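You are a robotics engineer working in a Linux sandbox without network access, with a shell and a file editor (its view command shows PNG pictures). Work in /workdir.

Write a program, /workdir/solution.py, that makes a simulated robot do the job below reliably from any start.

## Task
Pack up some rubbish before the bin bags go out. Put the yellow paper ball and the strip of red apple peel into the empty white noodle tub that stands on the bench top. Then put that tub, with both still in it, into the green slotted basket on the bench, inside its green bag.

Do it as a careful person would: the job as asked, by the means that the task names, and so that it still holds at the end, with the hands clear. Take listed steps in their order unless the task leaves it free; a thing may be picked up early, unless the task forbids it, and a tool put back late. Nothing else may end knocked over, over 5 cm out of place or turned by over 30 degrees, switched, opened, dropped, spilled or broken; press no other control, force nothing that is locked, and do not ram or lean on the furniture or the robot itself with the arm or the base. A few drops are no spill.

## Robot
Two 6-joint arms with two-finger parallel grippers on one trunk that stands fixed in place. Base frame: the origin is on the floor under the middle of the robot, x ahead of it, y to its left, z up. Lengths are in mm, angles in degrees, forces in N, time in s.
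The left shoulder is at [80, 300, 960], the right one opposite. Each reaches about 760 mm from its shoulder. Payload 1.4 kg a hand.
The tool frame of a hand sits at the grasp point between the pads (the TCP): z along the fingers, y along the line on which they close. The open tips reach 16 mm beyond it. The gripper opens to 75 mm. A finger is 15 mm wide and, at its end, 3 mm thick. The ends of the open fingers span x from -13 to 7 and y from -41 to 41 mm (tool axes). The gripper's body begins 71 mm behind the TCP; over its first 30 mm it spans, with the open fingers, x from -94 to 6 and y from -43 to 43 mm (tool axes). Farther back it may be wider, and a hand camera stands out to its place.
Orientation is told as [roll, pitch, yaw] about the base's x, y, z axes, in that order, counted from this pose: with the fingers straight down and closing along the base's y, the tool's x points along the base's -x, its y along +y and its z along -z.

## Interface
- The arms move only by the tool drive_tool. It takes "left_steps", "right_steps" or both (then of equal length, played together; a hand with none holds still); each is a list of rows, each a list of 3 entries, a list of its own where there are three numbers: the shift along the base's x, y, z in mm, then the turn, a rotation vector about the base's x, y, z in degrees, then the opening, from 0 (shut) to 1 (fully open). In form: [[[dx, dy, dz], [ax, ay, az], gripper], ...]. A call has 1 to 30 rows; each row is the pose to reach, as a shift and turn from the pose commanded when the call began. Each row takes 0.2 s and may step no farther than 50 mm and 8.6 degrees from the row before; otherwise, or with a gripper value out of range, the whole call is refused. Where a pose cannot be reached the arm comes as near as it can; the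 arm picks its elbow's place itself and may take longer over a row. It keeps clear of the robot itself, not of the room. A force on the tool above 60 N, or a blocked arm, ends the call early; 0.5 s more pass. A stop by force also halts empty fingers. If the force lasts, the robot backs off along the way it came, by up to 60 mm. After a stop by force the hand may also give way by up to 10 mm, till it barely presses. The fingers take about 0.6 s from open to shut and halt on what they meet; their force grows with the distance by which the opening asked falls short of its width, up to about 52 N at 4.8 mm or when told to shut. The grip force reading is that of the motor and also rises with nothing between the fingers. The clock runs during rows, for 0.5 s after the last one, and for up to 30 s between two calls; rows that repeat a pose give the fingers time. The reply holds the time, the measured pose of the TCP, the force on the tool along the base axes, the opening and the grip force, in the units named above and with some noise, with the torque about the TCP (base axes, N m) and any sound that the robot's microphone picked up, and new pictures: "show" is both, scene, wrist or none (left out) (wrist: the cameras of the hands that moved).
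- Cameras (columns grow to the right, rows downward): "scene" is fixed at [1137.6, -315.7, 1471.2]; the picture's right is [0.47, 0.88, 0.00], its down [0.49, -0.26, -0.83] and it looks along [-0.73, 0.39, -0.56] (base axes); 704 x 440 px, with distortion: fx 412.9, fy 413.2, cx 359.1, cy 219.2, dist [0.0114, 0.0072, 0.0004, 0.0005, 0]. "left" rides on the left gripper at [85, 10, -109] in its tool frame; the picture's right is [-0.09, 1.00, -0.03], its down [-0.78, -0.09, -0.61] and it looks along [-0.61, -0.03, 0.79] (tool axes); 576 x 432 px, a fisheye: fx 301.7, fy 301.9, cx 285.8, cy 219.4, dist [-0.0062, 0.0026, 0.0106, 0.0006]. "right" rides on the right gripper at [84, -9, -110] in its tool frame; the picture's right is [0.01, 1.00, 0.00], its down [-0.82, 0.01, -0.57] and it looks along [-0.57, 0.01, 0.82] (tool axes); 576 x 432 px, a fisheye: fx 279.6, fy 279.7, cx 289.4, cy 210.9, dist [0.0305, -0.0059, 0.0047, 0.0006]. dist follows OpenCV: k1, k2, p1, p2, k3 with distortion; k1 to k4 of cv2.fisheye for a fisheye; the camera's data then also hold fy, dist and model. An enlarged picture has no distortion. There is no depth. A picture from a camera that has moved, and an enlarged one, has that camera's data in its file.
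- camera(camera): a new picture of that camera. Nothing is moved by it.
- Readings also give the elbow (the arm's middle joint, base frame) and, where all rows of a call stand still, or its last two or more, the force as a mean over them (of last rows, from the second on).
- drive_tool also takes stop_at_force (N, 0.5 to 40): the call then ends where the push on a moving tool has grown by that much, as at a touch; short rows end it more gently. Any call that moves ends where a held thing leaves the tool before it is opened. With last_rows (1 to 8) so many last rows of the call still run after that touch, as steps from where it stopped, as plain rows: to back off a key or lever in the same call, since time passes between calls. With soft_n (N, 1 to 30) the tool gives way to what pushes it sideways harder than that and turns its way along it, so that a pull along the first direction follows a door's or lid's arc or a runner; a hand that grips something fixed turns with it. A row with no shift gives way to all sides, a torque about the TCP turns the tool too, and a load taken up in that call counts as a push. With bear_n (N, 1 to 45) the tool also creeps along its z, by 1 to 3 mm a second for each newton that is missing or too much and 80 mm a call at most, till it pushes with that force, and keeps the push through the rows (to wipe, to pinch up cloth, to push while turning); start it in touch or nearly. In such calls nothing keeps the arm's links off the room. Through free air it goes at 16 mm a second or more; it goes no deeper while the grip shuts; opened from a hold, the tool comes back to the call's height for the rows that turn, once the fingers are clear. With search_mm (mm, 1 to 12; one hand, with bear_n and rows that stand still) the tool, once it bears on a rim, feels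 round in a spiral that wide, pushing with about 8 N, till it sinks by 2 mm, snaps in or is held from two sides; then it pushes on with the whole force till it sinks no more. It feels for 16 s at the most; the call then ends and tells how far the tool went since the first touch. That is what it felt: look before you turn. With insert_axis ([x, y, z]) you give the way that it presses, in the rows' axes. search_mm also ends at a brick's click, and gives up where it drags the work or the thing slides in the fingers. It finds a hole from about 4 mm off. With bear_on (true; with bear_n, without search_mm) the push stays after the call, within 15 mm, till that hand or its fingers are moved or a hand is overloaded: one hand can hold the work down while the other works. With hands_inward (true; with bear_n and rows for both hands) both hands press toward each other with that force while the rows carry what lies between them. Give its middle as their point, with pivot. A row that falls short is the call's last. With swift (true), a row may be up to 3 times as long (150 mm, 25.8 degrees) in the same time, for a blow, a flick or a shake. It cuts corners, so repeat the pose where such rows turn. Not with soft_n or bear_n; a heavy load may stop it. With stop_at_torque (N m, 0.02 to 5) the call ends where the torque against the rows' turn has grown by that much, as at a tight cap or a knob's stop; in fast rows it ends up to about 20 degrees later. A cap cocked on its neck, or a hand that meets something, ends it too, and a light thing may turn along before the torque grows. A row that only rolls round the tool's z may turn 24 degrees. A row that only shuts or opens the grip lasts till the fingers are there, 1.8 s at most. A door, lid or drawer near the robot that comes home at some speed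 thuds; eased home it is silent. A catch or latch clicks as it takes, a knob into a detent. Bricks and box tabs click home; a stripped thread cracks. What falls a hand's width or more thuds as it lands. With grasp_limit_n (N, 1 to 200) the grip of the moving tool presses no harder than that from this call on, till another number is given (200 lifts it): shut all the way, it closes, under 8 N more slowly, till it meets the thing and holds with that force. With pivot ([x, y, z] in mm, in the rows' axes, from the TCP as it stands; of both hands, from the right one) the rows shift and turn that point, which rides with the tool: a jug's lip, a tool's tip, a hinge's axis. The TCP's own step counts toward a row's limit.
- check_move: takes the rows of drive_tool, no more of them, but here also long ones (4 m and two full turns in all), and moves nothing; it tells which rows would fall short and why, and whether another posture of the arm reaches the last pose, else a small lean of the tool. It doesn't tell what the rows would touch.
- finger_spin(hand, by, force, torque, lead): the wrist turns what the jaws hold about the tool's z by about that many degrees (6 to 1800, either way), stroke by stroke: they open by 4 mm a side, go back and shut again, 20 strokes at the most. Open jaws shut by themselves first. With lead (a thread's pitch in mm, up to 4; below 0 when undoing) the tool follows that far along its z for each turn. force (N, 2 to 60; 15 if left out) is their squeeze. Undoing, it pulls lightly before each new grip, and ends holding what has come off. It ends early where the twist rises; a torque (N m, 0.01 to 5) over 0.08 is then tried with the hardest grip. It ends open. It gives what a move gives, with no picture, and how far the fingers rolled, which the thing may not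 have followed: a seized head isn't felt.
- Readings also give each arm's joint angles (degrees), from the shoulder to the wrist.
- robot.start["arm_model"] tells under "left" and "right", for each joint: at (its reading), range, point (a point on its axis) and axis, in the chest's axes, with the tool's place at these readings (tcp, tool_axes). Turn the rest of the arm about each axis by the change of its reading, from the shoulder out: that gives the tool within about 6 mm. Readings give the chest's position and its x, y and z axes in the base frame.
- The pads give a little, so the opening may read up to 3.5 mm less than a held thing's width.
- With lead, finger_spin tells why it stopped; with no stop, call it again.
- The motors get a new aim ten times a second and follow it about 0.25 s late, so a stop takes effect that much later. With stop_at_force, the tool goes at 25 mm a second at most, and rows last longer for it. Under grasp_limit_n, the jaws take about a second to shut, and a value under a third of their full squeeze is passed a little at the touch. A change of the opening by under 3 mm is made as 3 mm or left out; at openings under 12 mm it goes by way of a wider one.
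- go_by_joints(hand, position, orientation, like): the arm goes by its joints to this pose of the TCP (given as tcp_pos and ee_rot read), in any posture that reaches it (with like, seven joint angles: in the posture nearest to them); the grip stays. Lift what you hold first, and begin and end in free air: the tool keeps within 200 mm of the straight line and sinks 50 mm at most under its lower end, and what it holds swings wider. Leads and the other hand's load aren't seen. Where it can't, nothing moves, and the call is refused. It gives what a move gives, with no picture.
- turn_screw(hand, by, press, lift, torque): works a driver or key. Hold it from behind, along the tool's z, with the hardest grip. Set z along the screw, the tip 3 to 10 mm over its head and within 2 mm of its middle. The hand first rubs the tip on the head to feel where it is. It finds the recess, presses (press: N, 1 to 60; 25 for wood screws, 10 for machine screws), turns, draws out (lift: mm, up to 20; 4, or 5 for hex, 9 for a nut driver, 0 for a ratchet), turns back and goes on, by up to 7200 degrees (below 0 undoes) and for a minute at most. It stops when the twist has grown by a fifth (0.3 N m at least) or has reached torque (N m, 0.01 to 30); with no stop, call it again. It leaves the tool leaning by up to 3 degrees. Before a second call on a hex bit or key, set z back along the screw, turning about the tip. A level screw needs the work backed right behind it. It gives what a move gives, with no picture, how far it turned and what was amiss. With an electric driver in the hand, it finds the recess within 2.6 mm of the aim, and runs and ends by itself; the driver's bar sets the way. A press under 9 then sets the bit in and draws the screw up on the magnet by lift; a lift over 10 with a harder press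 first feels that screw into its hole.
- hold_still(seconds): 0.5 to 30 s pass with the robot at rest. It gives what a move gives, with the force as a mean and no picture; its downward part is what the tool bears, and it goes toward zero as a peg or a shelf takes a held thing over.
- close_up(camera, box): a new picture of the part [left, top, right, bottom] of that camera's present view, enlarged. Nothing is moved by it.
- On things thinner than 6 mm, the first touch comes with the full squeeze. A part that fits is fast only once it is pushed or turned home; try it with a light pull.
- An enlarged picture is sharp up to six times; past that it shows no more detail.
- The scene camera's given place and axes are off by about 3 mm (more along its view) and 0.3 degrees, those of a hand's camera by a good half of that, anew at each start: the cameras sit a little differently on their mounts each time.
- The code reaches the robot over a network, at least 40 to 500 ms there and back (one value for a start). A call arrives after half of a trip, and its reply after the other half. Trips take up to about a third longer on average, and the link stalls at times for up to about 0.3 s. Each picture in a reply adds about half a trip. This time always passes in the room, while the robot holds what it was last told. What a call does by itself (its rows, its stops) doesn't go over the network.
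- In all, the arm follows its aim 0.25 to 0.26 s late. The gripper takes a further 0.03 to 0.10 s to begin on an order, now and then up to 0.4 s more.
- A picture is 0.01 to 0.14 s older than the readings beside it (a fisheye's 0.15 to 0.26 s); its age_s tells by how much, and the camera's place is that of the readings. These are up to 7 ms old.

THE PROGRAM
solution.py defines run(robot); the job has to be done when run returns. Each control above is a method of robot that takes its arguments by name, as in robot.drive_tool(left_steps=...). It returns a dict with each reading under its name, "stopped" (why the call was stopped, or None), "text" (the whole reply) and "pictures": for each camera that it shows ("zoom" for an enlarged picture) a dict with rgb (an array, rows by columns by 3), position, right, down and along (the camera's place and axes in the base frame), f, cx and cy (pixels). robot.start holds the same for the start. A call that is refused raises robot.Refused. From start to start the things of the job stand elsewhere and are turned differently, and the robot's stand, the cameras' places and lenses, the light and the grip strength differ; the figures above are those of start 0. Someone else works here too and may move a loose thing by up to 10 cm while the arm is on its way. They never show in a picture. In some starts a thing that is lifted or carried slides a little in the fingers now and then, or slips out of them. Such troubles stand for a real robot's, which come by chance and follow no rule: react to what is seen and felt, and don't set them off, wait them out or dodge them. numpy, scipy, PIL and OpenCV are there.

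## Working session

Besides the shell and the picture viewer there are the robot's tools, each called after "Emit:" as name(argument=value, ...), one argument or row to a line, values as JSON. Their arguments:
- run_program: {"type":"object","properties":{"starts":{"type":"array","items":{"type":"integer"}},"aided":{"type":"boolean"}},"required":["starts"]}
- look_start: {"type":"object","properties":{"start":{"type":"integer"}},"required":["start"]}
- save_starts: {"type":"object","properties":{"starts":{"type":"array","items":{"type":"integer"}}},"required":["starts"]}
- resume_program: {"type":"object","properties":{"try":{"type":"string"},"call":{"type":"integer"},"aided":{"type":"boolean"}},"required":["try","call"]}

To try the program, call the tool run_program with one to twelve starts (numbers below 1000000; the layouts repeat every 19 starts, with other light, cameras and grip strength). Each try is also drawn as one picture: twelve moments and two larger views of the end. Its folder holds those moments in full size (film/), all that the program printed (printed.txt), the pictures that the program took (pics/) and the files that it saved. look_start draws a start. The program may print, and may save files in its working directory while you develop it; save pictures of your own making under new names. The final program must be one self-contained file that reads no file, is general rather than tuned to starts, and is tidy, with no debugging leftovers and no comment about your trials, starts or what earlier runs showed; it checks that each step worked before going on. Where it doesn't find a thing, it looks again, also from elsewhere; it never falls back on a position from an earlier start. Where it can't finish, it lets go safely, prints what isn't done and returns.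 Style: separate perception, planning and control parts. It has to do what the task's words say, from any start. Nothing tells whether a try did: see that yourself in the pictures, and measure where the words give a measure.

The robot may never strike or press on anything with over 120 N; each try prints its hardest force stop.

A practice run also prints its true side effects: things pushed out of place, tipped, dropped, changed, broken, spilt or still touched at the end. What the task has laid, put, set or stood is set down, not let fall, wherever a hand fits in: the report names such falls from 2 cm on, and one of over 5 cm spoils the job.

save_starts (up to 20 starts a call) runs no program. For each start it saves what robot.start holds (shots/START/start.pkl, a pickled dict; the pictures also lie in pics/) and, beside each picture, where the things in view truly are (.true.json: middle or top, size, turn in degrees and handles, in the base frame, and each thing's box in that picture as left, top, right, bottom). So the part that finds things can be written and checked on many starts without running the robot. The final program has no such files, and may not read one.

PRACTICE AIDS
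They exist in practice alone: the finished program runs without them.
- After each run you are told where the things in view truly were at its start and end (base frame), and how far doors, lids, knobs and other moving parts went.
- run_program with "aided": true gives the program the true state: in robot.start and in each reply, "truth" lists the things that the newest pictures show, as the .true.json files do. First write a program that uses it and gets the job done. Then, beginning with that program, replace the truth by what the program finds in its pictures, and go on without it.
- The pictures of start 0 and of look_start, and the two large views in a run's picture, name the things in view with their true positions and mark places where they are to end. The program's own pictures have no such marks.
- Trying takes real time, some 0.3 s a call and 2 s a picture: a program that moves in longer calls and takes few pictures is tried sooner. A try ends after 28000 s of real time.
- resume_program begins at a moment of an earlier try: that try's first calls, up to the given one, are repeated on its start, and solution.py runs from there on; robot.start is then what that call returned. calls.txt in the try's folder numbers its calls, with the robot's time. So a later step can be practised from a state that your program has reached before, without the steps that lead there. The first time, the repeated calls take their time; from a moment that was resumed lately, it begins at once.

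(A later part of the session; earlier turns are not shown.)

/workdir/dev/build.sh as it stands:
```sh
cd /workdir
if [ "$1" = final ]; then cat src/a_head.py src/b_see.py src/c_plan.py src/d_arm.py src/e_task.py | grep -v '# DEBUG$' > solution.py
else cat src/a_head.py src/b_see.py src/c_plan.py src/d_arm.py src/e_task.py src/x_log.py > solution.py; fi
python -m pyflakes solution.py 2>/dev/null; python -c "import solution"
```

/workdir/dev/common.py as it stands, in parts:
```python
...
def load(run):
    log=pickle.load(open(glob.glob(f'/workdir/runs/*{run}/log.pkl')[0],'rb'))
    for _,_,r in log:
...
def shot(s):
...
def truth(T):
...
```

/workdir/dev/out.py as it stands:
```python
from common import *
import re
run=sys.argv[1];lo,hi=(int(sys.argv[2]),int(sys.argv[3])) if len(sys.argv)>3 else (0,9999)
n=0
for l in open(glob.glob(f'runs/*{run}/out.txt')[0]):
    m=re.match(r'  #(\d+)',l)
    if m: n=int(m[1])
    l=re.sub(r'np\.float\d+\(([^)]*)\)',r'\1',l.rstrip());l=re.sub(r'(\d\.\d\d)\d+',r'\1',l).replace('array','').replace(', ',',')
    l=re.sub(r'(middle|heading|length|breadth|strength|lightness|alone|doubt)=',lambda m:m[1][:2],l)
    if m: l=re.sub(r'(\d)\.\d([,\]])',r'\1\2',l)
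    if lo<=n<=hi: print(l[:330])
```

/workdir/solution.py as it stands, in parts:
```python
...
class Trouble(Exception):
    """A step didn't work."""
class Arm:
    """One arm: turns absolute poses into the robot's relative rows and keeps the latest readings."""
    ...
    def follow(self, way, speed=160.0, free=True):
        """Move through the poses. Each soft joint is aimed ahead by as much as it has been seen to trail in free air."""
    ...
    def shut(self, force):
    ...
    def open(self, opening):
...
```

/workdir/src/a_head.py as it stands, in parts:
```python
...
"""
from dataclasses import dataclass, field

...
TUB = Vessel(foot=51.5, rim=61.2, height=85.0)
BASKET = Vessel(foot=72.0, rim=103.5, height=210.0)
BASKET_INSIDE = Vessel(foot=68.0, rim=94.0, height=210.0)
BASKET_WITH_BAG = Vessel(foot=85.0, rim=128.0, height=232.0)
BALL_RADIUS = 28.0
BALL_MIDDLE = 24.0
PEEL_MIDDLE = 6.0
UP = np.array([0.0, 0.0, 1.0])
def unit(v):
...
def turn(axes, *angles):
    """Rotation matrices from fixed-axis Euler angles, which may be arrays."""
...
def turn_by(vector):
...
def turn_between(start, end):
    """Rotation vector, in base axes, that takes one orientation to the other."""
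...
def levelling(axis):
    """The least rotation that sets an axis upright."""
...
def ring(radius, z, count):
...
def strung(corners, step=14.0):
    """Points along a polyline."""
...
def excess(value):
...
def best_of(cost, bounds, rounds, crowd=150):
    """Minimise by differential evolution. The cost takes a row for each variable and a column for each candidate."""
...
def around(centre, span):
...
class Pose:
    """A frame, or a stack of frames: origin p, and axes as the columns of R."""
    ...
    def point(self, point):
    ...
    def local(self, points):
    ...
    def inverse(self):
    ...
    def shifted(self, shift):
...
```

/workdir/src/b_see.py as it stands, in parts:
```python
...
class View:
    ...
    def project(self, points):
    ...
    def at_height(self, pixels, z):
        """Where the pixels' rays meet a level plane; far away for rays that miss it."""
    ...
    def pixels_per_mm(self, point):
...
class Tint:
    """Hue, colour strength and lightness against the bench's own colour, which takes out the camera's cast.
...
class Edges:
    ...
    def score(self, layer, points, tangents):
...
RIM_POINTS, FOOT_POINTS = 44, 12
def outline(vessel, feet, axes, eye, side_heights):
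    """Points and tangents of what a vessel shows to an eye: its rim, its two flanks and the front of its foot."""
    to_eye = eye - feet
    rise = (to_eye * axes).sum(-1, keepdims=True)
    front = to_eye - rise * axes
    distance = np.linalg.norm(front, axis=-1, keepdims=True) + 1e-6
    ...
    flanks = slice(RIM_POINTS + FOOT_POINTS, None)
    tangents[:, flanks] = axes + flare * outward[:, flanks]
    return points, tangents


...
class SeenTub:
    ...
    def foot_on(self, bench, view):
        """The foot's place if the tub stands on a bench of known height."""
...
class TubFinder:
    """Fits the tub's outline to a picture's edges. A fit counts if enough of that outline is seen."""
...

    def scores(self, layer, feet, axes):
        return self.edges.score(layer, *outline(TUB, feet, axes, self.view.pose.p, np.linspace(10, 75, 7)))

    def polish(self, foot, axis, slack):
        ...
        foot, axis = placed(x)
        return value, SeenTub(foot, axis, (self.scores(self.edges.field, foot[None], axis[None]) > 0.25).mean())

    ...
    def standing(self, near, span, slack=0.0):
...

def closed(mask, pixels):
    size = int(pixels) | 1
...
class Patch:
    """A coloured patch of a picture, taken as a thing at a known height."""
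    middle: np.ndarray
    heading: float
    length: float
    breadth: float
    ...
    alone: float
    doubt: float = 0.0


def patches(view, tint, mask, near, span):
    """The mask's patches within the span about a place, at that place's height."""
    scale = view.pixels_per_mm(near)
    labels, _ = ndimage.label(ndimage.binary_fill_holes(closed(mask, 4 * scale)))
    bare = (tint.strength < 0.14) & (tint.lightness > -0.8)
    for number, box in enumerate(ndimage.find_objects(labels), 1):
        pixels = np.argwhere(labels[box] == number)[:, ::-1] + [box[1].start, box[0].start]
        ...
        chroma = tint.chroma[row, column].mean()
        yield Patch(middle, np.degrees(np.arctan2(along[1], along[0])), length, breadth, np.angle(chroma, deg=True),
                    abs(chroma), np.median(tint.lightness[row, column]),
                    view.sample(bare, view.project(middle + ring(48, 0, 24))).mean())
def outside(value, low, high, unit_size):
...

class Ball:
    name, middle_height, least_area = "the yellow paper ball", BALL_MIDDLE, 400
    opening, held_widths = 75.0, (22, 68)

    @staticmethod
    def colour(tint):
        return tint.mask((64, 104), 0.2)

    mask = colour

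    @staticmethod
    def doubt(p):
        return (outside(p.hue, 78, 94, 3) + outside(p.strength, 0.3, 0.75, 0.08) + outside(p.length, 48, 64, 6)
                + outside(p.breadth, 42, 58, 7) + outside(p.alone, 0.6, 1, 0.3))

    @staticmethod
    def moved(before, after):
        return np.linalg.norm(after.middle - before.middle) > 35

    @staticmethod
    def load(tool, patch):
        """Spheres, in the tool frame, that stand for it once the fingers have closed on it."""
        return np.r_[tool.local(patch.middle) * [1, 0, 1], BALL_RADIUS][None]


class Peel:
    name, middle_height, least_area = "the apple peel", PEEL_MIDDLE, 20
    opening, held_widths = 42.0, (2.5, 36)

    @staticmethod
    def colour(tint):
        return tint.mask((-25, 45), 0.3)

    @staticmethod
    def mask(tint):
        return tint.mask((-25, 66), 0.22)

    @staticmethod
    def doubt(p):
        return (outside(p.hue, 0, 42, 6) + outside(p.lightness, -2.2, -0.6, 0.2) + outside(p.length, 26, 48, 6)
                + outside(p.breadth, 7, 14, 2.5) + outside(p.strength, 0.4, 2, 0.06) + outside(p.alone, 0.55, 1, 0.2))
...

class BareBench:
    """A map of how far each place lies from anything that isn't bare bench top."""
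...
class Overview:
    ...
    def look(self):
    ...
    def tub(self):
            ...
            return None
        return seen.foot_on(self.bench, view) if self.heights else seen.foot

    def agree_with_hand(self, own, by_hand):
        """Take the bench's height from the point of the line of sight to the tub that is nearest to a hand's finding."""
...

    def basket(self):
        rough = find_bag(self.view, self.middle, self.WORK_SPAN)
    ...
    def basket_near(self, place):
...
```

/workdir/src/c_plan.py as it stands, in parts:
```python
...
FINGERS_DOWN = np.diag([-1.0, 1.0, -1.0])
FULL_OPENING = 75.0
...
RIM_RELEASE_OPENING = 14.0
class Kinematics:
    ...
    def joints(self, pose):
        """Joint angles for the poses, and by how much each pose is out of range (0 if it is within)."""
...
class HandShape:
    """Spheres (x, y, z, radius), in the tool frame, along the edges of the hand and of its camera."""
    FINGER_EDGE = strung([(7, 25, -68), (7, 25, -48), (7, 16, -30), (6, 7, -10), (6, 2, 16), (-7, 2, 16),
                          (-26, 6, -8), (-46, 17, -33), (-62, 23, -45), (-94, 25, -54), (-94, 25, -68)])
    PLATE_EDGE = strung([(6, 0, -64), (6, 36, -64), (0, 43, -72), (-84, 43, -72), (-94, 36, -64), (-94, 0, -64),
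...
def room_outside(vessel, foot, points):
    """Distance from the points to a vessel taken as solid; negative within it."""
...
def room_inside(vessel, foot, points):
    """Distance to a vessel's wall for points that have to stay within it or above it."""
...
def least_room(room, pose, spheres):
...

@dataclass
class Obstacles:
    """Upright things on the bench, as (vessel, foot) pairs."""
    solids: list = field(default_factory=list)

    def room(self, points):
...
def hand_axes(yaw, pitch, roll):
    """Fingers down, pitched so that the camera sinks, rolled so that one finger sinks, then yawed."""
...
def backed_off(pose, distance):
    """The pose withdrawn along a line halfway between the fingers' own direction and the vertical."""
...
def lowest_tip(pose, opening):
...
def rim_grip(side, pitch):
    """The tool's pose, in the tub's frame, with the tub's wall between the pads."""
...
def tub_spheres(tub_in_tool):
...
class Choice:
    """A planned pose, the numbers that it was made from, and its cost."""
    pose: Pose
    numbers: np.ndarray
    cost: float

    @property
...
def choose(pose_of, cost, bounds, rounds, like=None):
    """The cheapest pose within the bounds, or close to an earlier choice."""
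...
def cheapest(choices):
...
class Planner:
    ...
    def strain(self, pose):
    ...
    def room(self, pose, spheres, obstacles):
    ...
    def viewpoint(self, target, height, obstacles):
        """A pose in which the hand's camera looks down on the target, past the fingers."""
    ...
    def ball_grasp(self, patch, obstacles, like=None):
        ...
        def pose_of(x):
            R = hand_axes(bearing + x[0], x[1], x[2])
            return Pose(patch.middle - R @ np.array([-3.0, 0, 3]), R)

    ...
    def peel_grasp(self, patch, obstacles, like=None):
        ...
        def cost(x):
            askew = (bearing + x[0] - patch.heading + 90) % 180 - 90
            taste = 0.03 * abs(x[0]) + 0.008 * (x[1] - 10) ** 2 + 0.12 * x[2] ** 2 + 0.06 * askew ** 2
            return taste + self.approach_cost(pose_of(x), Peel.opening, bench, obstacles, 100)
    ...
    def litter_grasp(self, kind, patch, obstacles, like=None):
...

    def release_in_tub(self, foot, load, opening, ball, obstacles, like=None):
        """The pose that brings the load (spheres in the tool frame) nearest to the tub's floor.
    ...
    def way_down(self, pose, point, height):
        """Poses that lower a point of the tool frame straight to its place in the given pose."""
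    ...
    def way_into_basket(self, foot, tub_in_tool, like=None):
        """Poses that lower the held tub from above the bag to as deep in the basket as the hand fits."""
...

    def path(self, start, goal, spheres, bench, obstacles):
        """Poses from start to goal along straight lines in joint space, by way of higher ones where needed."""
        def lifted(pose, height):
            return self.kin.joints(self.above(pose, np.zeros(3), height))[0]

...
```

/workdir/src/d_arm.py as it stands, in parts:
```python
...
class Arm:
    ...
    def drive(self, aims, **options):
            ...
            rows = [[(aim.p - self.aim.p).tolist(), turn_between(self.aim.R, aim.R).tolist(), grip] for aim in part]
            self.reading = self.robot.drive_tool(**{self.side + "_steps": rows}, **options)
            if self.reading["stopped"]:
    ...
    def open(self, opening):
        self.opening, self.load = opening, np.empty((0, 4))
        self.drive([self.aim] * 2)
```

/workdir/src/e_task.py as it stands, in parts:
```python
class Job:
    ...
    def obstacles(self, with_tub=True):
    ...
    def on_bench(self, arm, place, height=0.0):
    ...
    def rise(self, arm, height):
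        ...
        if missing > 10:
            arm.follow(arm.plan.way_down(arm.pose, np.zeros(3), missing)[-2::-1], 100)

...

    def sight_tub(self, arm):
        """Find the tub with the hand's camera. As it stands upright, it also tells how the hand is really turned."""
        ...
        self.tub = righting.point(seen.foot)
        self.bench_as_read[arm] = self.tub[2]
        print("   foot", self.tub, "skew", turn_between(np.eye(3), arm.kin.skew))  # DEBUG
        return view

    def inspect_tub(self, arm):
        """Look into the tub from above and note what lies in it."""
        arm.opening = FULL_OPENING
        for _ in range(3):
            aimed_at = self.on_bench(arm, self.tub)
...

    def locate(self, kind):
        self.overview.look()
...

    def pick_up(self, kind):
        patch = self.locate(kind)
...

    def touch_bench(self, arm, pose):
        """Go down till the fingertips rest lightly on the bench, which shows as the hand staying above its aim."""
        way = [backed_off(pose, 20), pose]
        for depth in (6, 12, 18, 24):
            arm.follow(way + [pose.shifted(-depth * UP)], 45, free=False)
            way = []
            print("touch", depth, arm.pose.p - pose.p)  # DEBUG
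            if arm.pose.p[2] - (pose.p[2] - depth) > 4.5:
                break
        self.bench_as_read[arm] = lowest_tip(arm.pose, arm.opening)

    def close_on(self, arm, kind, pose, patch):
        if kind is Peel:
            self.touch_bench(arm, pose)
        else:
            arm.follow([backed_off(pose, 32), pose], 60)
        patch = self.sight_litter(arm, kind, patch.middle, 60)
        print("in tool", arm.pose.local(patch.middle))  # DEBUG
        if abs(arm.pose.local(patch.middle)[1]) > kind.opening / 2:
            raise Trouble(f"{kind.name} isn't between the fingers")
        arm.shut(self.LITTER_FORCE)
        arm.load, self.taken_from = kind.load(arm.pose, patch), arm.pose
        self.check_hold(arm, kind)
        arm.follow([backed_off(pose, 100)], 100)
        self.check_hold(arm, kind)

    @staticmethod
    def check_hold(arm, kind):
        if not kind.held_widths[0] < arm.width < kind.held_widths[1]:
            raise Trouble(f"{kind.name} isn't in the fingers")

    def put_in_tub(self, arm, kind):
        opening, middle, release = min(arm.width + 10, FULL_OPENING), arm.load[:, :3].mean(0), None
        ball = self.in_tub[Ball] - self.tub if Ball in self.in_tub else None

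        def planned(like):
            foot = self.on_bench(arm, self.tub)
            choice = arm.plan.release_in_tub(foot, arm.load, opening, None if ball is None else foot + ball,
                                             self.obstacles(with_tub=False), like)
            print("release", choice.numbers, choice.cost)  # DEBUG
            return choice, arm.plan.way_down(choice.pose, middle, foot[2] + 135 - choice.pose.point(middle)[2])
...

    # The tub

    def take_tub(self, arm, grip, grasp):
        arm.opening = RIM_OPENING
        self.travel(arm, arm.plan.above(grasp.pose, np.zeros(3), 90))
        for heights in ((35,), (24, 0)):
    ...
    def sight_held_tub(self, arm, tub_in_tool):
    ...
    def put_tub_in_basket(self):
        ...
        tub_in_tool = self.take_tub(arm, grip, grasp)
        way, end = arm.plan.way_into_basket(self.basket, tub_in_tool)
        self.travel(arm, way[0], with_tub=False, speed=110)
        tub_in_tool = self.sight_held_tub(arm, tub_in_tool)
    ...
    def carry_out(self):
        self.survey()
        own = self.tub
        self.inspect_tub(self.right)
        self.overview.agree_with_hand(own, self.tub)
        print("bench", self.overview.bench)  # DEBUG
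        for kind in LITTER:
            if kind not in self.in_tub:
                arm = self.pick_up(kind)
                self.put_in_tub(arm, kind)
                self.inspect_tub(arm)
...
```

View /workdir/view/a.png

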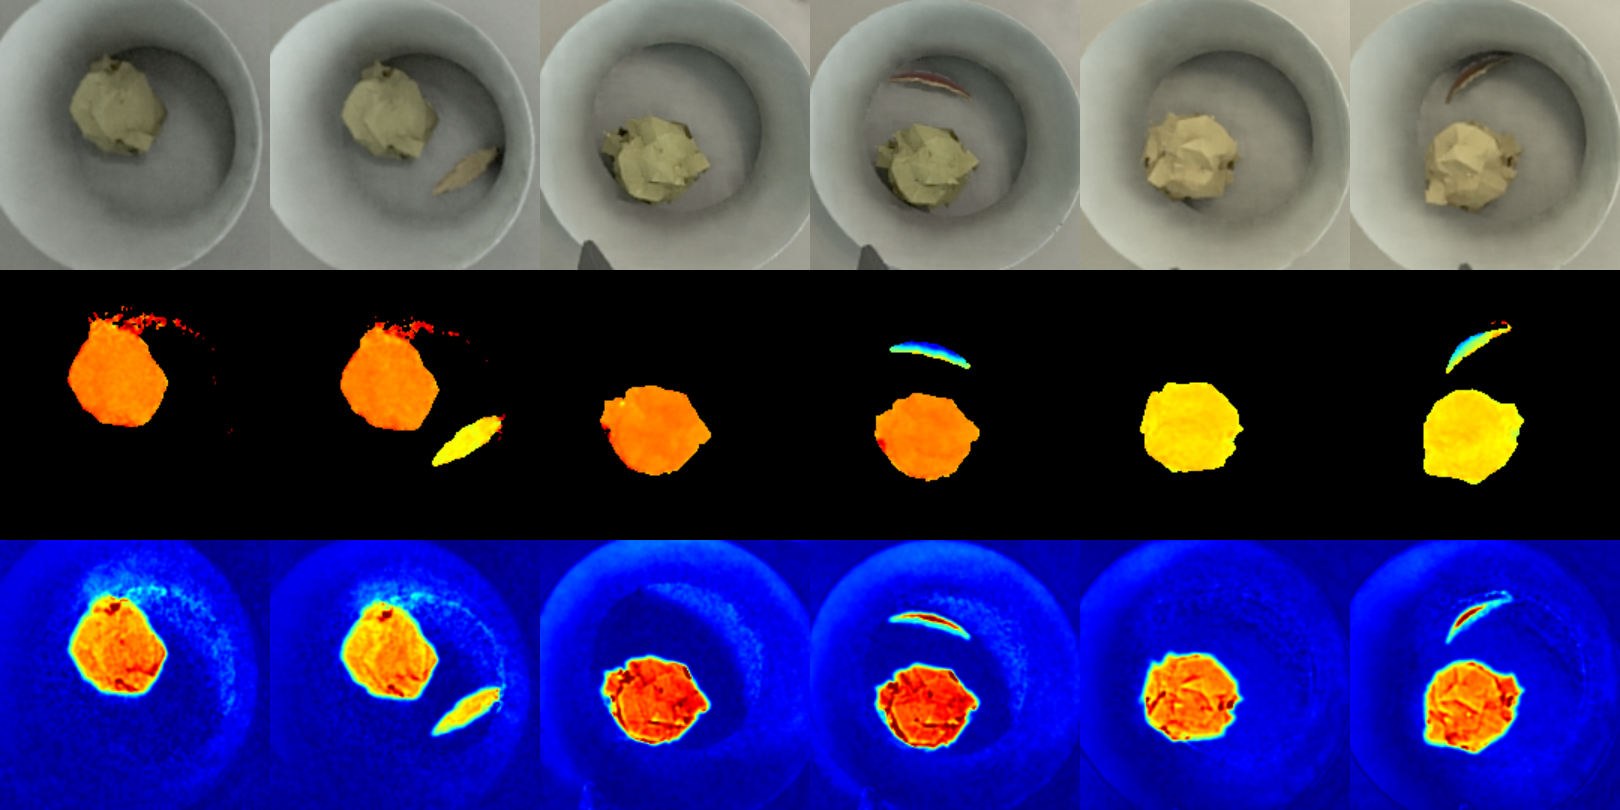

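```bash
cd /workdir && python - <<'E'
def sub(path,a,b,count=1):
    s=open(path).read(); assert a in s,(path,a); open(path,'w').write(s.replace(a,b,count))
def between(path,a,b,new):
    s=open(path).read(); i=s.index(a); j=s.index(b,i) if b else len(s); open(path,'w').write(s[:i]+new+s[j:])
p='src/a_head.py'
sub(p,'import dataclass, field','import dataclass, replace')
sub(p,'PEEL_MIDDLE = 6.0','PEEL_MIDDLE = 7.0')
p='src/b_see.py'
sub(p,'''    tangents[:, flanks] = axes + flare * outward[:, flanks]
''','''    tangents[:, flanks] = axes + flare * outward[:, flanks]
    tangents[flank[:, 0] < 0.4, RIM_POINTS:] = 0
''')
sub(p,'''    """Points and tangents of what a vessel shows to an eye: its rim, its two flanks and the front of its foot."""''','''    """Points and tangents of what a vessel shows to an eye: its rim, its two flanks and the front of its foot.

    From straight above only the rim shows; the other tangents are then zero.
    """''')
sub(p,'''        return value, SeenTub(foot, axis, (self.scores(self.edges.field, foot[None], axis[None]) > 0.25).mean())''','''        points, tangents = self.outline(foot[None], axis[None])
        seen = self.edges.score(self.edges.field, points, tangents) > 0.25
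        return value, SeenTub(foot, axis, seen.sum() / tangents.any(-1).sum())''')
sub(p,'''    def scores(self, layer, feet, axes):
        return self.edges.score(layer, *outline(TUB, feet, axes, self.view.pose.p, np.linspace(10, 75, 7)))
''','''    def outline(self, feet, axes):
        return outline(TUB, feet, axes, self.view.pose.p, np.linspace(10, 80, 7))

    def scores(self, layer, feet, axes):
        return self.edges.score(layer, *self.outline(feet, axes))
''')
sub(p,'''    middle: np.ndarray
    heading: float
''','''    eye: np.ndarray
    middle: np.ndarray
    heading: float
''')
sub(p,'''    doubt: float = 0.0
''','''    doubt: float = 0.0

    @property
    def ray(self):
        return unit(self.middle - self.eye)

    def misses(self, point):
        return np.linalg.norm(np.cross(self.ray, point - self.eye))
''')
sub(p,'''        yield Patch(middle, np.degrees(np.arctan2(along[1], along[0])), length, breadth, np.angle(chroma, deg=True),
                    abs(chroma), np.median(tint.lightness[row, column]),''','''        yield Patch(view.pose.p, middle, np.degrees(np.arctan2(along[1], along[0])), length, breadth,
                    np.angle(chroma, deg=True), abs(chroma), np.median(tint.lightness[row, column]),''')
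between(p,'class Ball:','class BareBench','''class Ball:
    name, middle_height, apparent_size = "the yellow paper ball", BALL_MIDDLE, 49.5
    opening, held_widths, release_gap = 75.0, (22, 68), 14.0

    @staticmethod
    def mask(tint):
        return tint.mask((64, 104), 0.2)

    @staticmethod
    def doubt(p):
        return (outside(p.hue, 76, 95, 3) + outside(p.strength, 0.3, 0.75, 0.08) + outside(p.length, 48, 62, 6)
                + outside(p.breadth, 42, 56, 7) + outside(p.alone, 0.6, 1, 0.3))

    @staticmethod
    def moved(before, after):
        return np.linalg.norm(after.middle - before.middle) > 35

    @staticmethod
    def load(tool, patch):
        """Spheres, in the tool frame, that stand for it once the fingers have closed on it."""
        return np.r_[tool.local(patch.middle) * [1, 0, 1], BALL_RADIUS][None]


class Peel:
    name, middle_height, apparent_size = "the apple peel", PEEL_MIDDLE, None
    opening, held_widths, release_gap = 38.0, (1.5, 34), 11.0

    @staticmethod
    def mask(tint):
        return tint.mask((-25, 66), 0.22)

    @staticmethod
    def doubt(p):
        return (outside(p.hue, 0, 42, 6) + outside(p.lightness, -2.2, -0.6, 0.2) + outside(p.length, 26, 48, 6)
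                + outside(p.breadth, 7, 14, 2.5) + outside(p.strength, 0.4, 2, 0.06) + outside(p.alone, 0.55, 1, 0.2))

    @staticmethod
    def moved(before, after):
        return Ball.moved(before, after) or abs((after.heading - before.heading + 90) % 180 - 90) > 25

    @staticmethod
    def load(tool, patch):
        along = unit(np.cross(tool.R[:, 1], UP))
        return np.c_[tool.local(patch.middle + np.outer([-19, 0, 19], along)) * [1, 0, 1], np.full(3, 7.0)]


class TubWall:
    name, held_widths = "the tub", (1.0, 14)


LITTER = (Ball, Peel)


def find_litter(view, kind, near, span, most_doubt=9.0):
    """Patches that may be this piece of litter, the likeliest first."""
    tint = Tint(view, near - kind.middle_height * UP)
    found = list(patches(view, tint, kind.mask(tint), near, span))
    for patch in found:
        patch.doubt = kind.doubt(patch) + (np.linalg.norm(patch.middle - near) / span) ** 2
    return sorted((patch for patch in found if patch.doubt < most_doubt), key=lambda patch: patch.doubt)


def triangulate(kind, sightings, height, height_error):
    """The place that agrees best with a hand's lines of sight, the litter's apparent size and its expected height."""
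    rows, values = [UP / height_error], [height / height_error]
    for patch in sightings:
        distance = np.linalg.norm(patch.middle - patch.eye)
        across = (np.eye(3) - np.outer(patch.ray, patch.ray)) / (1.5 + 0.04 * excess(distance - 130))
        rows, values = rows + list(across), values + list(across @ patch.eye)
        if kind.apparent_size:
            distance *= kind.apparent_size / np.sqrt(patch.length * patch.breadth)
            rows, values = rows + [patch.ray / 9], values + [(patch.ray @ patch.eye + distance) / 9]
    return np.linalg.lstsq(np.array(rows), np.array(values), rcond=None)[0]


def litter_in_tub(view, foot):
    """What shows within the standing tub's rim, and where. Either face of the peel is redder than the ball."""
    scale, tint = view.pixels_per_mm(foot), Tint(view, foot)
    rim = np.rint(view.project(foot + ring(TUB.rim - 4, TUB.height, 24))).astype(np.int32)
    coloured = tint.mask((-30, 106), 0.2) & (cv2.fillPoly(np.zeros(tint.hue.shape, np.uint8), [rim], 1) > 0)
    ball = opened(closed(coloured & (tint.hue > 60), 3 * scale), 26 * scale) > 0
    peel = opened(coloured & (tint.hue < (np.median(tint.hue[ball]) - 10 if ball.any() else 80)), 3) > 0
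    found = {}
    for kind, mask in ((Ball, ball), (Peel, peel)):
        if mask.sum() > 25 * scale ** 2:
            found[kind] = view.at_height(np.argwhere(mask).mean(0)[::-1], foot[2] + 4 + kind.middle_height)
    return found


''')
between(p,'def closed(','@dataclass\nclass Patch','''def disc(pixels):
    return cv2.getStructuringElement(cv2.MORPH_ELLIPSE, (int(pixels) | 1,) * 2)


def closed(mask, pixels):
    return cv2.morphologyEx(mask.astype(np.uint8), cv2.MORPH_CLOSE, disc(pixels))


def opened(mask, pixels):
    return cv2.morphologyEx(mask.astype(np.uint8), cv2.MORPH_OPEN, disc(pixels))


''')
p='src/c_plan.py'
sub(p,'''    FINGER_EDGE = strung([(7, 25, -68), (7, 25, -48), (7, 16, -30), (6, 7, -10), (6, 2, 16), (-7, 2, 16),
                          (-26, 6, -8), (-46, 17, -33), (-62, 23, -45), (-94, 25, -54), (-94, 25, -68)])''','''    FINGER_EDGE = strung([(7, 25, -68), (7, 25, -48), (6, 2, 16), (-7, 2, 16), (-94, 25, -54), (-94, 25, -68)], 11)''')
sub(p,'''    solids: list = field(default_factory=list)''','''    solids: list''')
sub(p,'''    """A planned pose, the numbers that it was made from, and its cost."""
    pose: Pose
    numbers: np.ndarray
    cost: float
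''','''    """A planned pose, the numbers that it was made from, its cost, and any poses that lead in to it."""
    pose: Pose
    numbers: np.ndarray
    cost: float
    way: list = None
''')
sub(p,'np.array([-3.0, 0, 3])','np.array([-3.0, 0, 6])')
sub(p,'''taste = 0.03 * abs(x[0]) + 0.008 * (x[1] - 10) ** 2 + 0.12 * x[2] ** 2 + 0.06 * askew ** 2''','''taste = 0.03 * abs(x[0]) + 0.02 * (x[1] - 5) ** 2 + 0.08 * x[2] ** 2 + 0.05 * askew ** 2''')
between(p,'    def release_in_tub','    def path(','''    def way_in(self, pose_of, end, rooms, climb, step):
        """The choice, with poses that lead down to it as far from a vessel's wall as they can."""
        way = [end.numbers]
        for _ in range(int(np.ceil(climb / step))):
            def cost(x, below=way[-1]):
                pose = pose_of(x)
                change = 0.02 * ((x.T - below) ** 2 @ [1, 1, 0, 4, 4, 4])
                tight = sum(0.1 * excess(22 - room) ** 2 for room in rooms(pose))
                return self.strain(pose) + change + tight + 0.004 * (x[0] ** 2 + x[1] ** 2)

            way.append(best_of(cost, around(way[-1] + [0, 0, step, 0, 0, 0], [15, 15, 0, 6, 8, 10]), 25, 80)[0])
        return replace(end, way=[pose_of(x) for x in reversed(way)])

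    def release_in_tub(self, foot, load, opening, ball, obstacles, like=None):
        """The pose that brings the load (spheres in the tool frame) nearest to the tub's floor.

        It goes beside the ball if that is in already, else to one side, to leave room for what follows.
        """
        bearing, body = self.kin.bearing(foot), self.shape.body(opening)
        whole, middle = self.shape.whole(opening), load[:, :3].mean(0)

        def pose_of(x):
            R = hand_axes(bearing + x[3], x[4], x[5])
            return Pose(foot + np.einsum("...ij,j...->...i", turn("z", bearing + x[3]), x[:3]) - R @ middle, R)

        def inside(points):
            return room_inside(TUB, foot, points)

        def beside(points):
            return np.minimum(room_outside(TUB, foot, points), points[..., 2] - foot[2] - 25)

        def rooms(pose):
            return least_room(inside, pose, body), least_room(inside, pose, load), least_room(beside, pose, self.shape.camera)

        def lowest(pose):
            return least_room(lambda points: points[..., 2] - foot[2], pose, load)

        def cost(x):
            pose = pose_of(x)
            fall, (hand_room, load_room, camera_room) = lowest(pose) - 5, rooms(pose)
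            total = abs(fall) + 10 * excess(-fall) + 10 * excess(fall - 30) + 0.01 * abs(x[3]) + 0.004 * x[5] ** 2
            total += self.strain(pose) + self.strain(backed_off(pose, 25)) + 0.3 * excess(x[4] - 35)
            total += 4 * (excess(7 - hand_room) + excess(5 - load_room) + excess(10 - camera_room))
            total += 3 * excess(12 - self.room(pose, whole, obstacles))
            if ball is None:
                return total + 0.35 * excess(16 - abs((pose.point(middle) - foot) @ turn("z", bearing)[:, 1]))
            gap = least_room(lambda points: np.linalg.norm(points - ball, axis=-1), pose, np.vstack([body, load]))
            return total + 3 * excess(BALL_RADIUS - gap)

        sectors = [None] if like else [(-125, -15), (-15, 15), (15, 125)]
        end = cheapest(choose(pose_of, cost, [(-30, 40), (-40, 40), (10, 70), yaws, (5, 50), (-30, 30)], 60, like)
                       for yaws in sectors)
        return self.way_in(pose_of, end, rooms, TUB.height + 12 - lowest(end.pose), 16)

    def release_in_basket(self, foot, tub_in_tool, like=None):
        """The pose that has the held tub as deep in the basket as the hand fits."""
        bearing, hand, tub = self.kin.bearing(foot), self.shape.body(RIM_RELEASE_OPENING), tub_spheres(tub_in_tool)
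        middle = tub_in_tool.point([0, 0, TUB.height / 2])

        def pose_of(x):
            R = turn("zxyz", x[3], x[4], x[5], bearing) @ FINGERS_DOWN
            return Pose(foot + x[:3].T - R @ middle, R)

        def inside(points):
            return room_inside(BASKET_INSIDE, foot, points)

        def off_wall(points):
            return np.maximum(inside(points), room_outside(BASKET, foot, points))

        def lean(pose):
            return np.degrees(np.arccos(np.clip((pose.R @ tub_in_tool.R)[..., 2, 2], -1, 1)))

        def rooms(pose):
            hand_room = np.minimum(least_room(inside, pose, hand), least_room(off_wall, pose, self.shape.camera))
            return hand_room, least_room(inside, pose, tub), 22 - lean(pose) / 3

        def lowest(pose):
            return least_room(lambda points: points[..., 2] - foot[2], pose, tub)

        def cost(x):
            pose = pose_of(x)
            hand_room, tub_room, _ = rooms(pose)
            tight = excess(10 - hand_room) + excess(6 - tub_room) + excess(4 - lowest(pose))
            taste = 0.02 * abs(x[3]) + 4 * excess(lean(pose) - self.MOST_TUB_LEAN)
            return x[2] - TUB.height / 2 + self.strain(pose) + 10 * tight + taste

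        end = choose(pose_of, cost, [(-40, 40), (-40, 40), (45, 150), (-35, 60), (-35, 35), (-45, 25)], 100, like)
        return self.way_in(pose_of, end, rooms, BASKET_WITH_BAG.height + 8 - lowest(end.pose), 22)

    def above(self, pose, height):
        """The pose, raised straight up and leant as far as that takes to stay within reach."""
        bearing, leans = np.radians(self.kin.bearing(pose.p)), np.array(sorted(np.arange(-30.0, 62.0, 2.0), key=abs))
        R = turn_by(np.outer(leans, [np.sin(bearing), -np.cos(bearing), 0])) @ pose.R
        return Pose(pose.p + height * UP, R[self.strain(Pose(pose.p + height * UP, R)).argmin()])

    def stand_off(self, pose, target, distance):
        """The pose, moved without a turn so that the camera has the target in full view beyond the fingertips."""
        eye = target - distance * pose.R @ self.camera.R @ turn("x", 21) @ UP
        return self.above(Pose(eye - pose.R @ self.camera.p, pose.R), 0)

''')
sub(p,'self.above(pose, np.zeros(3), height)','self.above(pose, height)')
p='src/e_task.py'
sub(p,'arm.plan.way_down(arm.pose, np.zeros(3), missing)[-2::-1]','[arm.plan.above(arm.pose, part * missing) for part in (0.25, 0.5, 0.75, 1)]')
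sub(p,'above(grasp.pose, np.zeros(3), ','above(grasp.pose, ',5)
between(p,'    def sight_tub','    def locate','''    def sight_tub(self, arm, view, slack):
        near = self.on_bench(arm, self.tub)
        finder = TubFinder(view, near)
        seen = finder.standing(near, 36, slack)
        if seen.share < 0.75:
            seen = max(seen, finder.standing(near, 124, slack), key=lambda fit: fit.share)
        print("sight", arm.side, seen.foot, seen.axis * 57.3, round(seen.share, 2))  # DEBUG
        if not seen.sure:
            raise Trouble("the tub isn't where it was")
        return seen

    def gauge_by_tub(self, arm):
        """Find the tub from the side. As it stands upright on the bench, it tells how the hand is really turned,
        and how high the arm reads the bench. Gives how far the tub was from where it was expected."""
        seen, expected = self.sight_tub(arm, arm.look(), 7), self.on_bench(arm, self.tub)
        righting = levelling(seen.axis)
        arm.kin.skew = righting @ arm.kin.skew
        self.tub = arm.pose.p + righting @ (seen.foot - arm.pose.p)
        self.bench_as_read[arm] = self.tub[2]
        print("   foot", self.tub, "skew", turn_between(np.eye(3), arm.kin.skew))  # DEBUG
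        return np.linalg.norm(self.tub - expected)

    def inspect_tub(self, arm):
        """Look into the tub from above and note what lies where in it."""
        for _ in range(3):
            aimed_at = self.on_bench(arm, self.tub)
            self.travel(arm, arm.plan.viewpoint(aimed_at, 280, self.obstacles()).pose)
            view = arm.look()
            self.tub = self.sight_tub(arm, view, 1).foot
            if np.linalg.norm(self.tub - aimed_at) < 35:
                break
        self.in_tub = {kind: place - self.tub for kind, place in litter_in_tub(view, self.tub).items()}
        print("in tub", {k.name: v for k, v in self.in_tub.items()})  # DEBUG

    @staticmethod
    def sight_litter(arm, kind, near):
        found = find_litter(arm.look(), kind, near, 150, 14)
        print("sight", kind.name, found[:2])  # DEBUG
        if not found:
            raise Trouble(f"{kind.name} isn't where it was")
        return found[0]

''')
between(p,'    def pick_up','    # The tub','''    def touch_bench(self, arm, pose):
        """Go down by small steps till the hand stops following them: the fingertips then rest on the bench."""
        arm.follow([backed_off(pose, 14), pose.shifted(4 * UP)], 45, free=False)
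        for depth in (2, 8, 14, 20):
            before = arm.pose.p[2]
            arm.follow([pose.shifted(-depth * UP)], 45, free=False)
            print("touch", depth, before - pose.p[2], arm.pose.p - pose.p)  # DEBUG
            if before - arm.pose.p[2] < 3 and arm.pose.p[2] > pose.p[2] - depth + 3:
                break
        self.bench_as_read[arm] = lowest_tip(arm.pose, arm.opening)

    def close_in(self, arm, kind, patch, grasp):
        """Bring the open fingers round the litter, looking again at each height. Gives where it lies."""
        heights, sightings, tolerance = [100, 45, 0], [], 7
        for _ in range(12):
            print("grasp", patch.middle, grasp.numbers, grasp.cost)  # DEBUG
            if not grasp.feasible:
                raise Trouble(f"{kind.name} is out of reach")
            height = heights.pop(0)
            touching = height == 0 and kind is Peel
            if height == 100:
                self.travel(arm, backed_off(grasp.pose, height))
            elif touching:
                self.touch_bench(arm, grasp.pose)
            else:
                start = 0.7 * np.linalg.norm(arm.pose.p - grasp.pose.p) + 0.3 * height
                arm.follow([backed_off(grasp.pose, start), backed_off(grasp.pose, height)], 70, free=height > 0)
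            seen = self.sight_litter(arm, kind, patch.middle)
            sightings = sightings + [seen] if seen.misses(patch.middle) < 14 else [seen]
            level = self.on_bench(arm, seen.middle, kind.middle_height)[2]
            before, patch = patch, replace(seen, middle=triangulate(kind, sightings, level, 1.5 if touching else 7))
            print("in tool", arm.pose.local(patch.middle))  # DEBUG
            moved = kind.moved(before, patch)
            grasp = arm.plan.litter_grasp(kind, patch, self.obstacles(), None if moved else grasp)
            if moved:
                heights = [100, 45, 0]
            elif height == 0:
                if np.linalg.norm(grasp.pose.p - arm.pose.p) < tolerance:
                    return patch
                heights, tolerance = [0], tolerance + 4
            if height == 0:
                arm.follow([backed_off(arm.pose, 60 if moved else 20)], 70, free=False)
        raise Trouble(f"the fingers don't get round {kind.name}")

    def pick_up(self, kind):
        patch = self.locate(kind)
        for arm in (self.right, self.left):
            patch.middle = self.on_bench(arm, patch.middle, kind.middle_height)
            grasp = arm.plan.litter_grasp(kind, patch, self.obstacles())
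            if grasp.feasible:
                break
        arm.opening = kind.opening
        patch = self.close_in(arm, kind, patch, grasp)
        arm.shut(self.LITTER_FORCE)
        width = arm.width
        arm.load, self.taken_from = kind.load(arm.pose, patch), arm.pose
        self.check_hold(arm, kind)
        arm.follow([backed_off(arm.pose, 80)], 100, free=False)
        self.check_hold(arm, kind)
        return arm, min(width + kind.release_gap, FULL_OPENING)

    @staticmethod
    def check_hold(arm, kind):
        if not kind.held_widths[0] < arm.width < kind.held_widths[1]:
            raise Trouble(f"{kind.name} isn't in the fingers")

    def plan_release(self, arm, opening, like=None):
        foot = self.on_bench(arm, self.tub)
        ball = foot + self.in_tub[Ball] if Ball in self.in_tub else None
        release = arm.plan.release_in_tub(foot, arm.load, opening, ball, self.obstacles(with_tub=False), like)
        print("release", release.numbers, release.cost)  # DEBUG
        if not release.feasible:
            raise Trouble("the tub is out of reach")
        return release

    def put_in_tub(self, arm, kind, opening):
        for _ in range(3):
            release = self.plan_release(arm, opening)
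            self.travel(arm, arm.plan.stand_off(release.pose, self.on_bench(arm, self.tub, 55), 260))
            if self.gauge_by_tub(arm) < 30:
                break
        release = self.plan_release(arm, opening, release)
        self.check_hold(arm, kind)
        arm.follow(release.way, 70, free=False)
        print("release lag", arm.pose.p - release.pose.p)  # DEBUG
        arm.open(opening)
        arm.follow(release.way[-2::-1], 100, free=False)
        arm.look()  # DEBUG

''')
between(p,'        way, end = arm.plan.way_into_basket(self.basket, tub_in_tool)\n','        arm.opening = FULL_OPENING\n        self.tub = None','''        end = arm.plan.release_in_basket(self.basket, tub_in_tool)
        self.travel(arm, end.way[0], with_tub=False, speed=110)
        tub_in_tool = self.sight_held_tub(arm, tub_in_tool)
        again = self.overview.basket_near(self.basket)
        print("basket", self.basket, again)  # DEBUG
        end = arm.plan.release_in_basket(self.basket, tub_in_tool, end)
        print("end", end.numbers, end.cost)  # DEBUG
        arm.follow(end.way, 50, free=False)
        print("end lag", arm.pose.p - end.pose.p)  # DEBUG
        arm.open(RIM_RELEASE_OPENING)
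        arm.follow(end.way[-2::-1], 80, free=False)
''')
between(p,'        own = self.tub\n','        for kind in LITTER:\n            if kind not','')
sub(p,'''                arm = self.pick_up(kind)
                self.put_in_tub(arm, kind)''','''                arm, opening = self.pick_up(kind)
                self.put_in_tub(arm, kind, opening)''')
p='src/b_see.py'
between(p,'    def agree_with_hand','    def basket(self)','''    def note_bench(self, height):
        self.heights.append(height)
        self.bench = np.mean(self.heights)

''')
sub(p,'''        return seen.foot_on(self.bench, view) if self.heights else seen.foot
''','''        if not self.heights:
            self.note_bench(seen.foot[2])
        return seen.foot_on(self.bench, view)
''')
sub('src/e_task.py','''        self.bench_as_read[arm] = self.tub[2]
''','''        self.bench_as_read[arm] = self.tub[2]
        self.overview.note_bench(self.tub[2])
''')
sub('dev/out.py',"    if m: l=re.sub(r'(\\d)","    l=re.sub(r'eye=\\([^)]*\\),','',l).replace('Patch','').replace('the yellow paper ','').replace('the apple ','')\n    if m: l=re.sub(r'(\\d)")
E
sh dev/build.sh; cat > dev/t2.py <<'E'
from common import *
import solution as S,time
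for s in (0,1,2,4,5,6,7,11,14):
    d,T=shot(s)
    class Rb: start=d
    L,R=S.Arm(Rb,'left'),S.Arm(Rb,'right');b=T['tub']['foot_top_z'][0]
    foot=np.array(T['tub']['centre'][:2]+[b]);bf=np.array(T['basket']['centre'][:2]+[b])
    ob=S.Obstacles([(S.BASKET_WITH_BAG,bf),(S.TUB,foot)]);ob1=S.Obstacles(ob.solids[:1])
    t=time.time()
    load=np.array([[-3,0,6,28.]]);c=R.plan.release_in_tub(foot,load,60,None,ob1);print(s,'  ball',c.numbers,round(c.cost),end='')
    ball=c.pose.point(load[0,:3]);ball[2]=b+28
    load=np.array([[-20,0,8,7],[-2,0,10,7],[16,0,12,7.]]);c=R.plan.release_in_tub(foot,load,24,ball,ob1);print('  peel',c.numbers,round(c.cost),end='')
    c=R.plan.release_in_tub(foot,load,24,foot+[0,0,28],ob1);print('  peel mid',c.numbers,round(c.cost),round(time.time()-t,1));t=time.time()
for p in c.way: print(p.p-foot,R.kin.joints(p))
g=S.rim_grip(1,19);e=L.plan.release_in_basket(bf,g.inverse())
for p in e.way: print(p.p-bf,L.kin.joints(p),np.degrees(np.arccos((p.R@g.inverse().R)[2,2])).round())
E
python dev/t2.py
```

```text
0   ball [  5.2  -4.9  50.7 -30.1  23.8  -4.4] 22  peel [32.6 -7.9 26.3 79.5 45.  -5.4] 13  peel mid [ 32.2   5.   26.1 -48.1  44.4   3.8] 28 2.1
1   ball [ 10.9  -3.4  52.8 -17.   29.1  -3.4] 23  peel [ 4.1 32.4 41.3 14.8 29.7 23.2] 22  peel mid [32.9 -5.9 26.6 29.1 44.9 -4.8] 28 2.0
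2   ball [ 13.6  -0.1  50.1 -86.2  30.7  -0.2] 21  peel [29.1  4.1 25.5 80.7 41.5  3.6] 3  peel mid [33.3 -6.8 27.3 -9.6 46.4 -3.5] 27 2.2
4   ball [ 18.8   0.1  55.1 -30.1  37.3   0.3] 26  peel [11.6 30.9 36.3 10.6 34.1 22.4] 16  peel mid [32.2  8.4 26.5 -7.7 45.1  4.9] 27 2.2
5   ball [ 5.4  4.8 50.3 26.5 23.8  4.1] 22  peel [ 32.9  -1.1  26.2 -72.   45.3  -1.3] 12  peel mid [ 31.8   7.   26.3 -10.9  44.6   4.3] 27 2.2
6   ball [ 6.9  4.7 51.5 17.1 25.9  4.1] 22  peel [ 34.9 -10.9  43.1 -64.   50.   -3.2] 23  peel mid [ 23.8 -26.4  55.9  15.   45.8 -12.4] 34 2.1
7   ball [ 5.4  4.9 50.5 38.3 23.8  4.3] 22  peel [ 33.1  -3.9  26.5 -84.4  46.4  -2. ] 8  peel mid [ 33.2  -6.7  27.3 -15.   47.   -3.5] 27 2.2
11   ball [ 18.8  -0.1  55.  -25.5  37.2  -0.1] 26  peel [12.2 30.9 38.4 11.6 35.5 22.8] 18  peel mid [ 24.5  25.9  55.8 -15.8  45.3  13.5] 34 2.1
14   ball [ 5.5  4.7 50.7  5.2 24.3  4.2] 22  peel [  0.  -32.7  44.6 -15.   27.1 -24. ] 26  peel mid [ 24.3 -26.   55.7  15.8  44.8 -13.3] 34 2.0
[  5.   -7.  125.2] (array([ 12.1,  40.1,  82.7,  10.8,  88.2, -20.4]), np.float64(0.0))
[  7.6  -7.9 109.2] (array([ 11.9,  41.9,  83.4,   8.3,  88.1, -20.5]), np.float64(0.0))
[10.7 -9.  93.2] (array([ 11.7,  43.9,  83.8,   5.9,  87.9, -20.7]), np.float64(0.0))
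[ 14.5 -10.2  77.2] (array([ 11.4,  46.2,  83.7,   3.7,  87.8, -20.8]), np.float64(0.0))
[ 25.5 -14.6  61.2] (array([ 10.7,  50. ,  80.6,   3.2,  87.2, -21.2]), np.float64(0.0))
[-27.5  61.2 338.7] (array([ -7.3,  33.8,  39.8,  64.8,  89.5, -10.7]), np.float64(0.0)) 22.0
[-24.1  60.1 319.3] (array([-7.8, 35.9, 39.8, 65. , 88.7, -9.3]), np.float64(0.0)) 20.0
[-20.2  59.  299.7] (array([-8.2, 38.2, 39.8, 65.1, 87.8, -7.9]), np.float64(0.0)) 18.0
[-16.5  57.9 280. ] (array([-8.7, 40.4, 39.9, 65. , 86.7, -6.7]), np.float64(0.0)) 17.0
[-12.8  56.9 260. ] (array([-9.2, 42.8, 39.8, 64.7, 85.7, -5.7]), np.float64(0.0)) 16.0
[ -9.7  54.6 240.4] (array([-10. ,  45.1,  39.8,  64.3,  83.8,  -5.1]), np.float64(0.0)) 15.0
[ -6.1  53.  220.4] (array([-10.6,  47.5,  39.8,  63.6,  82.3,  -4.3]), np.float64(0.0)) 15.0
[ -2.7  50.8 200.7] (array([-11.5,  49.9,  39.8,  62.8,  80.2,  -3.5]), np.float64(0.0)) 16.0
[ -0.5  47.5 181.6] (array([-12.8,  52.3,  39.8,  61.9,  77.1,  -2.9]), np.float64(0.0)) 19.0
[  0.8  47.3 160.1] (array([-12.8,  54.8,  39.8,  61.3,  76.9,  -3.1]), np.float64(0.0)) 18.0
[ -0.8  44.  136.1] (array([-12.3,  57.2,  39.8,  61. ,  80.1,  -3. ]), np.float64(0.0)) 15.0
```

```bash
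cd /workdir && cat > dev/ed.py <<'E'
def sub(path,a,b,count=1):
    path='/workdir/src/'+path;s=open(path).read(); assert a in s,(path,a); open(path,'w').write(s.replace(a,b,count))
def between(path,a,b,new):
    path='/workdir/src/'+path;s=open(path).read(); i=s.index(a); j=s.index(b,i) if b else len(s); open(path,'w').write(s[:i]+new+s[j:])
A,B,C,D,E='a_head.py','b_see.py','c_plan.py','d_arm.py','e_task.py'
E
cd dev; python - <<'X'
from ed import *
sub(B,'opening, held_widths, release_gap = 75.0, (22, 68), 14.0','opening, held_widths = 75.0, (22, 68)')
sub(B,'opening, held_widths, release_gap = 38.0, (1.5, 34), 11.0','opening, held_widths = 38.0, (1.5, 34)')
sub(C,'excess(7 - hand_room)','excess(6 - hand_room)')
sub(E,'min(width + kind.release_gap, FULL_OPENING)','width + 6')
sub(E,'''        arm.open(opening)
        arm.follow(release.way[-2::-1], 100, free=False)
''','''        arm.open(opening)
        arm.follow([release.way[-2]], 70, free=False)
        arm.open(opening + 12)
        arm.follow(release.way[-3::-1], 100, free=False)
''')
sub(D,'self.opening, self.load = opening, np.empty((0, 4))','self.opening, self.load = min(opening, FULL_OPENING), np.empty((0, 4))')
X
cd ..; sh dev/build.sh
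cat > dev/ev.py <<'E'
# events from aided logs: truth changes
from common import *
import re
for d in sorted(sum([glob.glob(f'runs/{a}*') if 'start' not in a else glob.glob(f'runs/{a}') for a in sys.argv[1:]],[])):
    log=pickle.load(open(d+'/log.pkl','rb'));prev={};print('==',d);w={'left':75,'right':75};ev=[]
    b=truth(log[0][2]['truth'])['tub']['foot_top_z'][0]
    for i,(n,k,r) in enumerate(log):
        T=truth(r.get('truth',[]));s=''
        for nm in('ball','peel','tub','basket'):
            if not T[nm]: continue
            c=np.array(T[nm]['centre'])
            if nm in prev and np.linalg.norm(c-prev[nm])>3.5:
                dl=c-prev[nm]
                if not(nm!='tub' and T['tub'] and np.linalg.norm(dl-(T['tub']['centre']-prev['tub']))<0.5*np.linalg.norm(dl)) and not(np.linalg.norm(dl)>30 and n=='drive_tool' and any(np.linalg.norm(dl-k[h][-1][0])<0.5*np.linalg.norm(dl) for h in k if 'steps' in h)):
                    s+=f' {nm}{dl.astype(int).tolist()}h{int(c[2]-b)}t{T[nm]["tilt"]}'.replace(', ',',')
            prev[nm]=c
        if s: ev.append(f'#{i}'+(f"w{r[('left' if 'left_steps' in k else 'right')+'_gripper_width']:.0f}" if n=='drive_tool' else '')+s)
    print(' | '.join(ev))
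    for l in open(d+'/out.txt'):
        if 'TROUBLE' in l or 'Error' in l: print('   ',l.strip()[:150])
E
```

```text
(no output)
```

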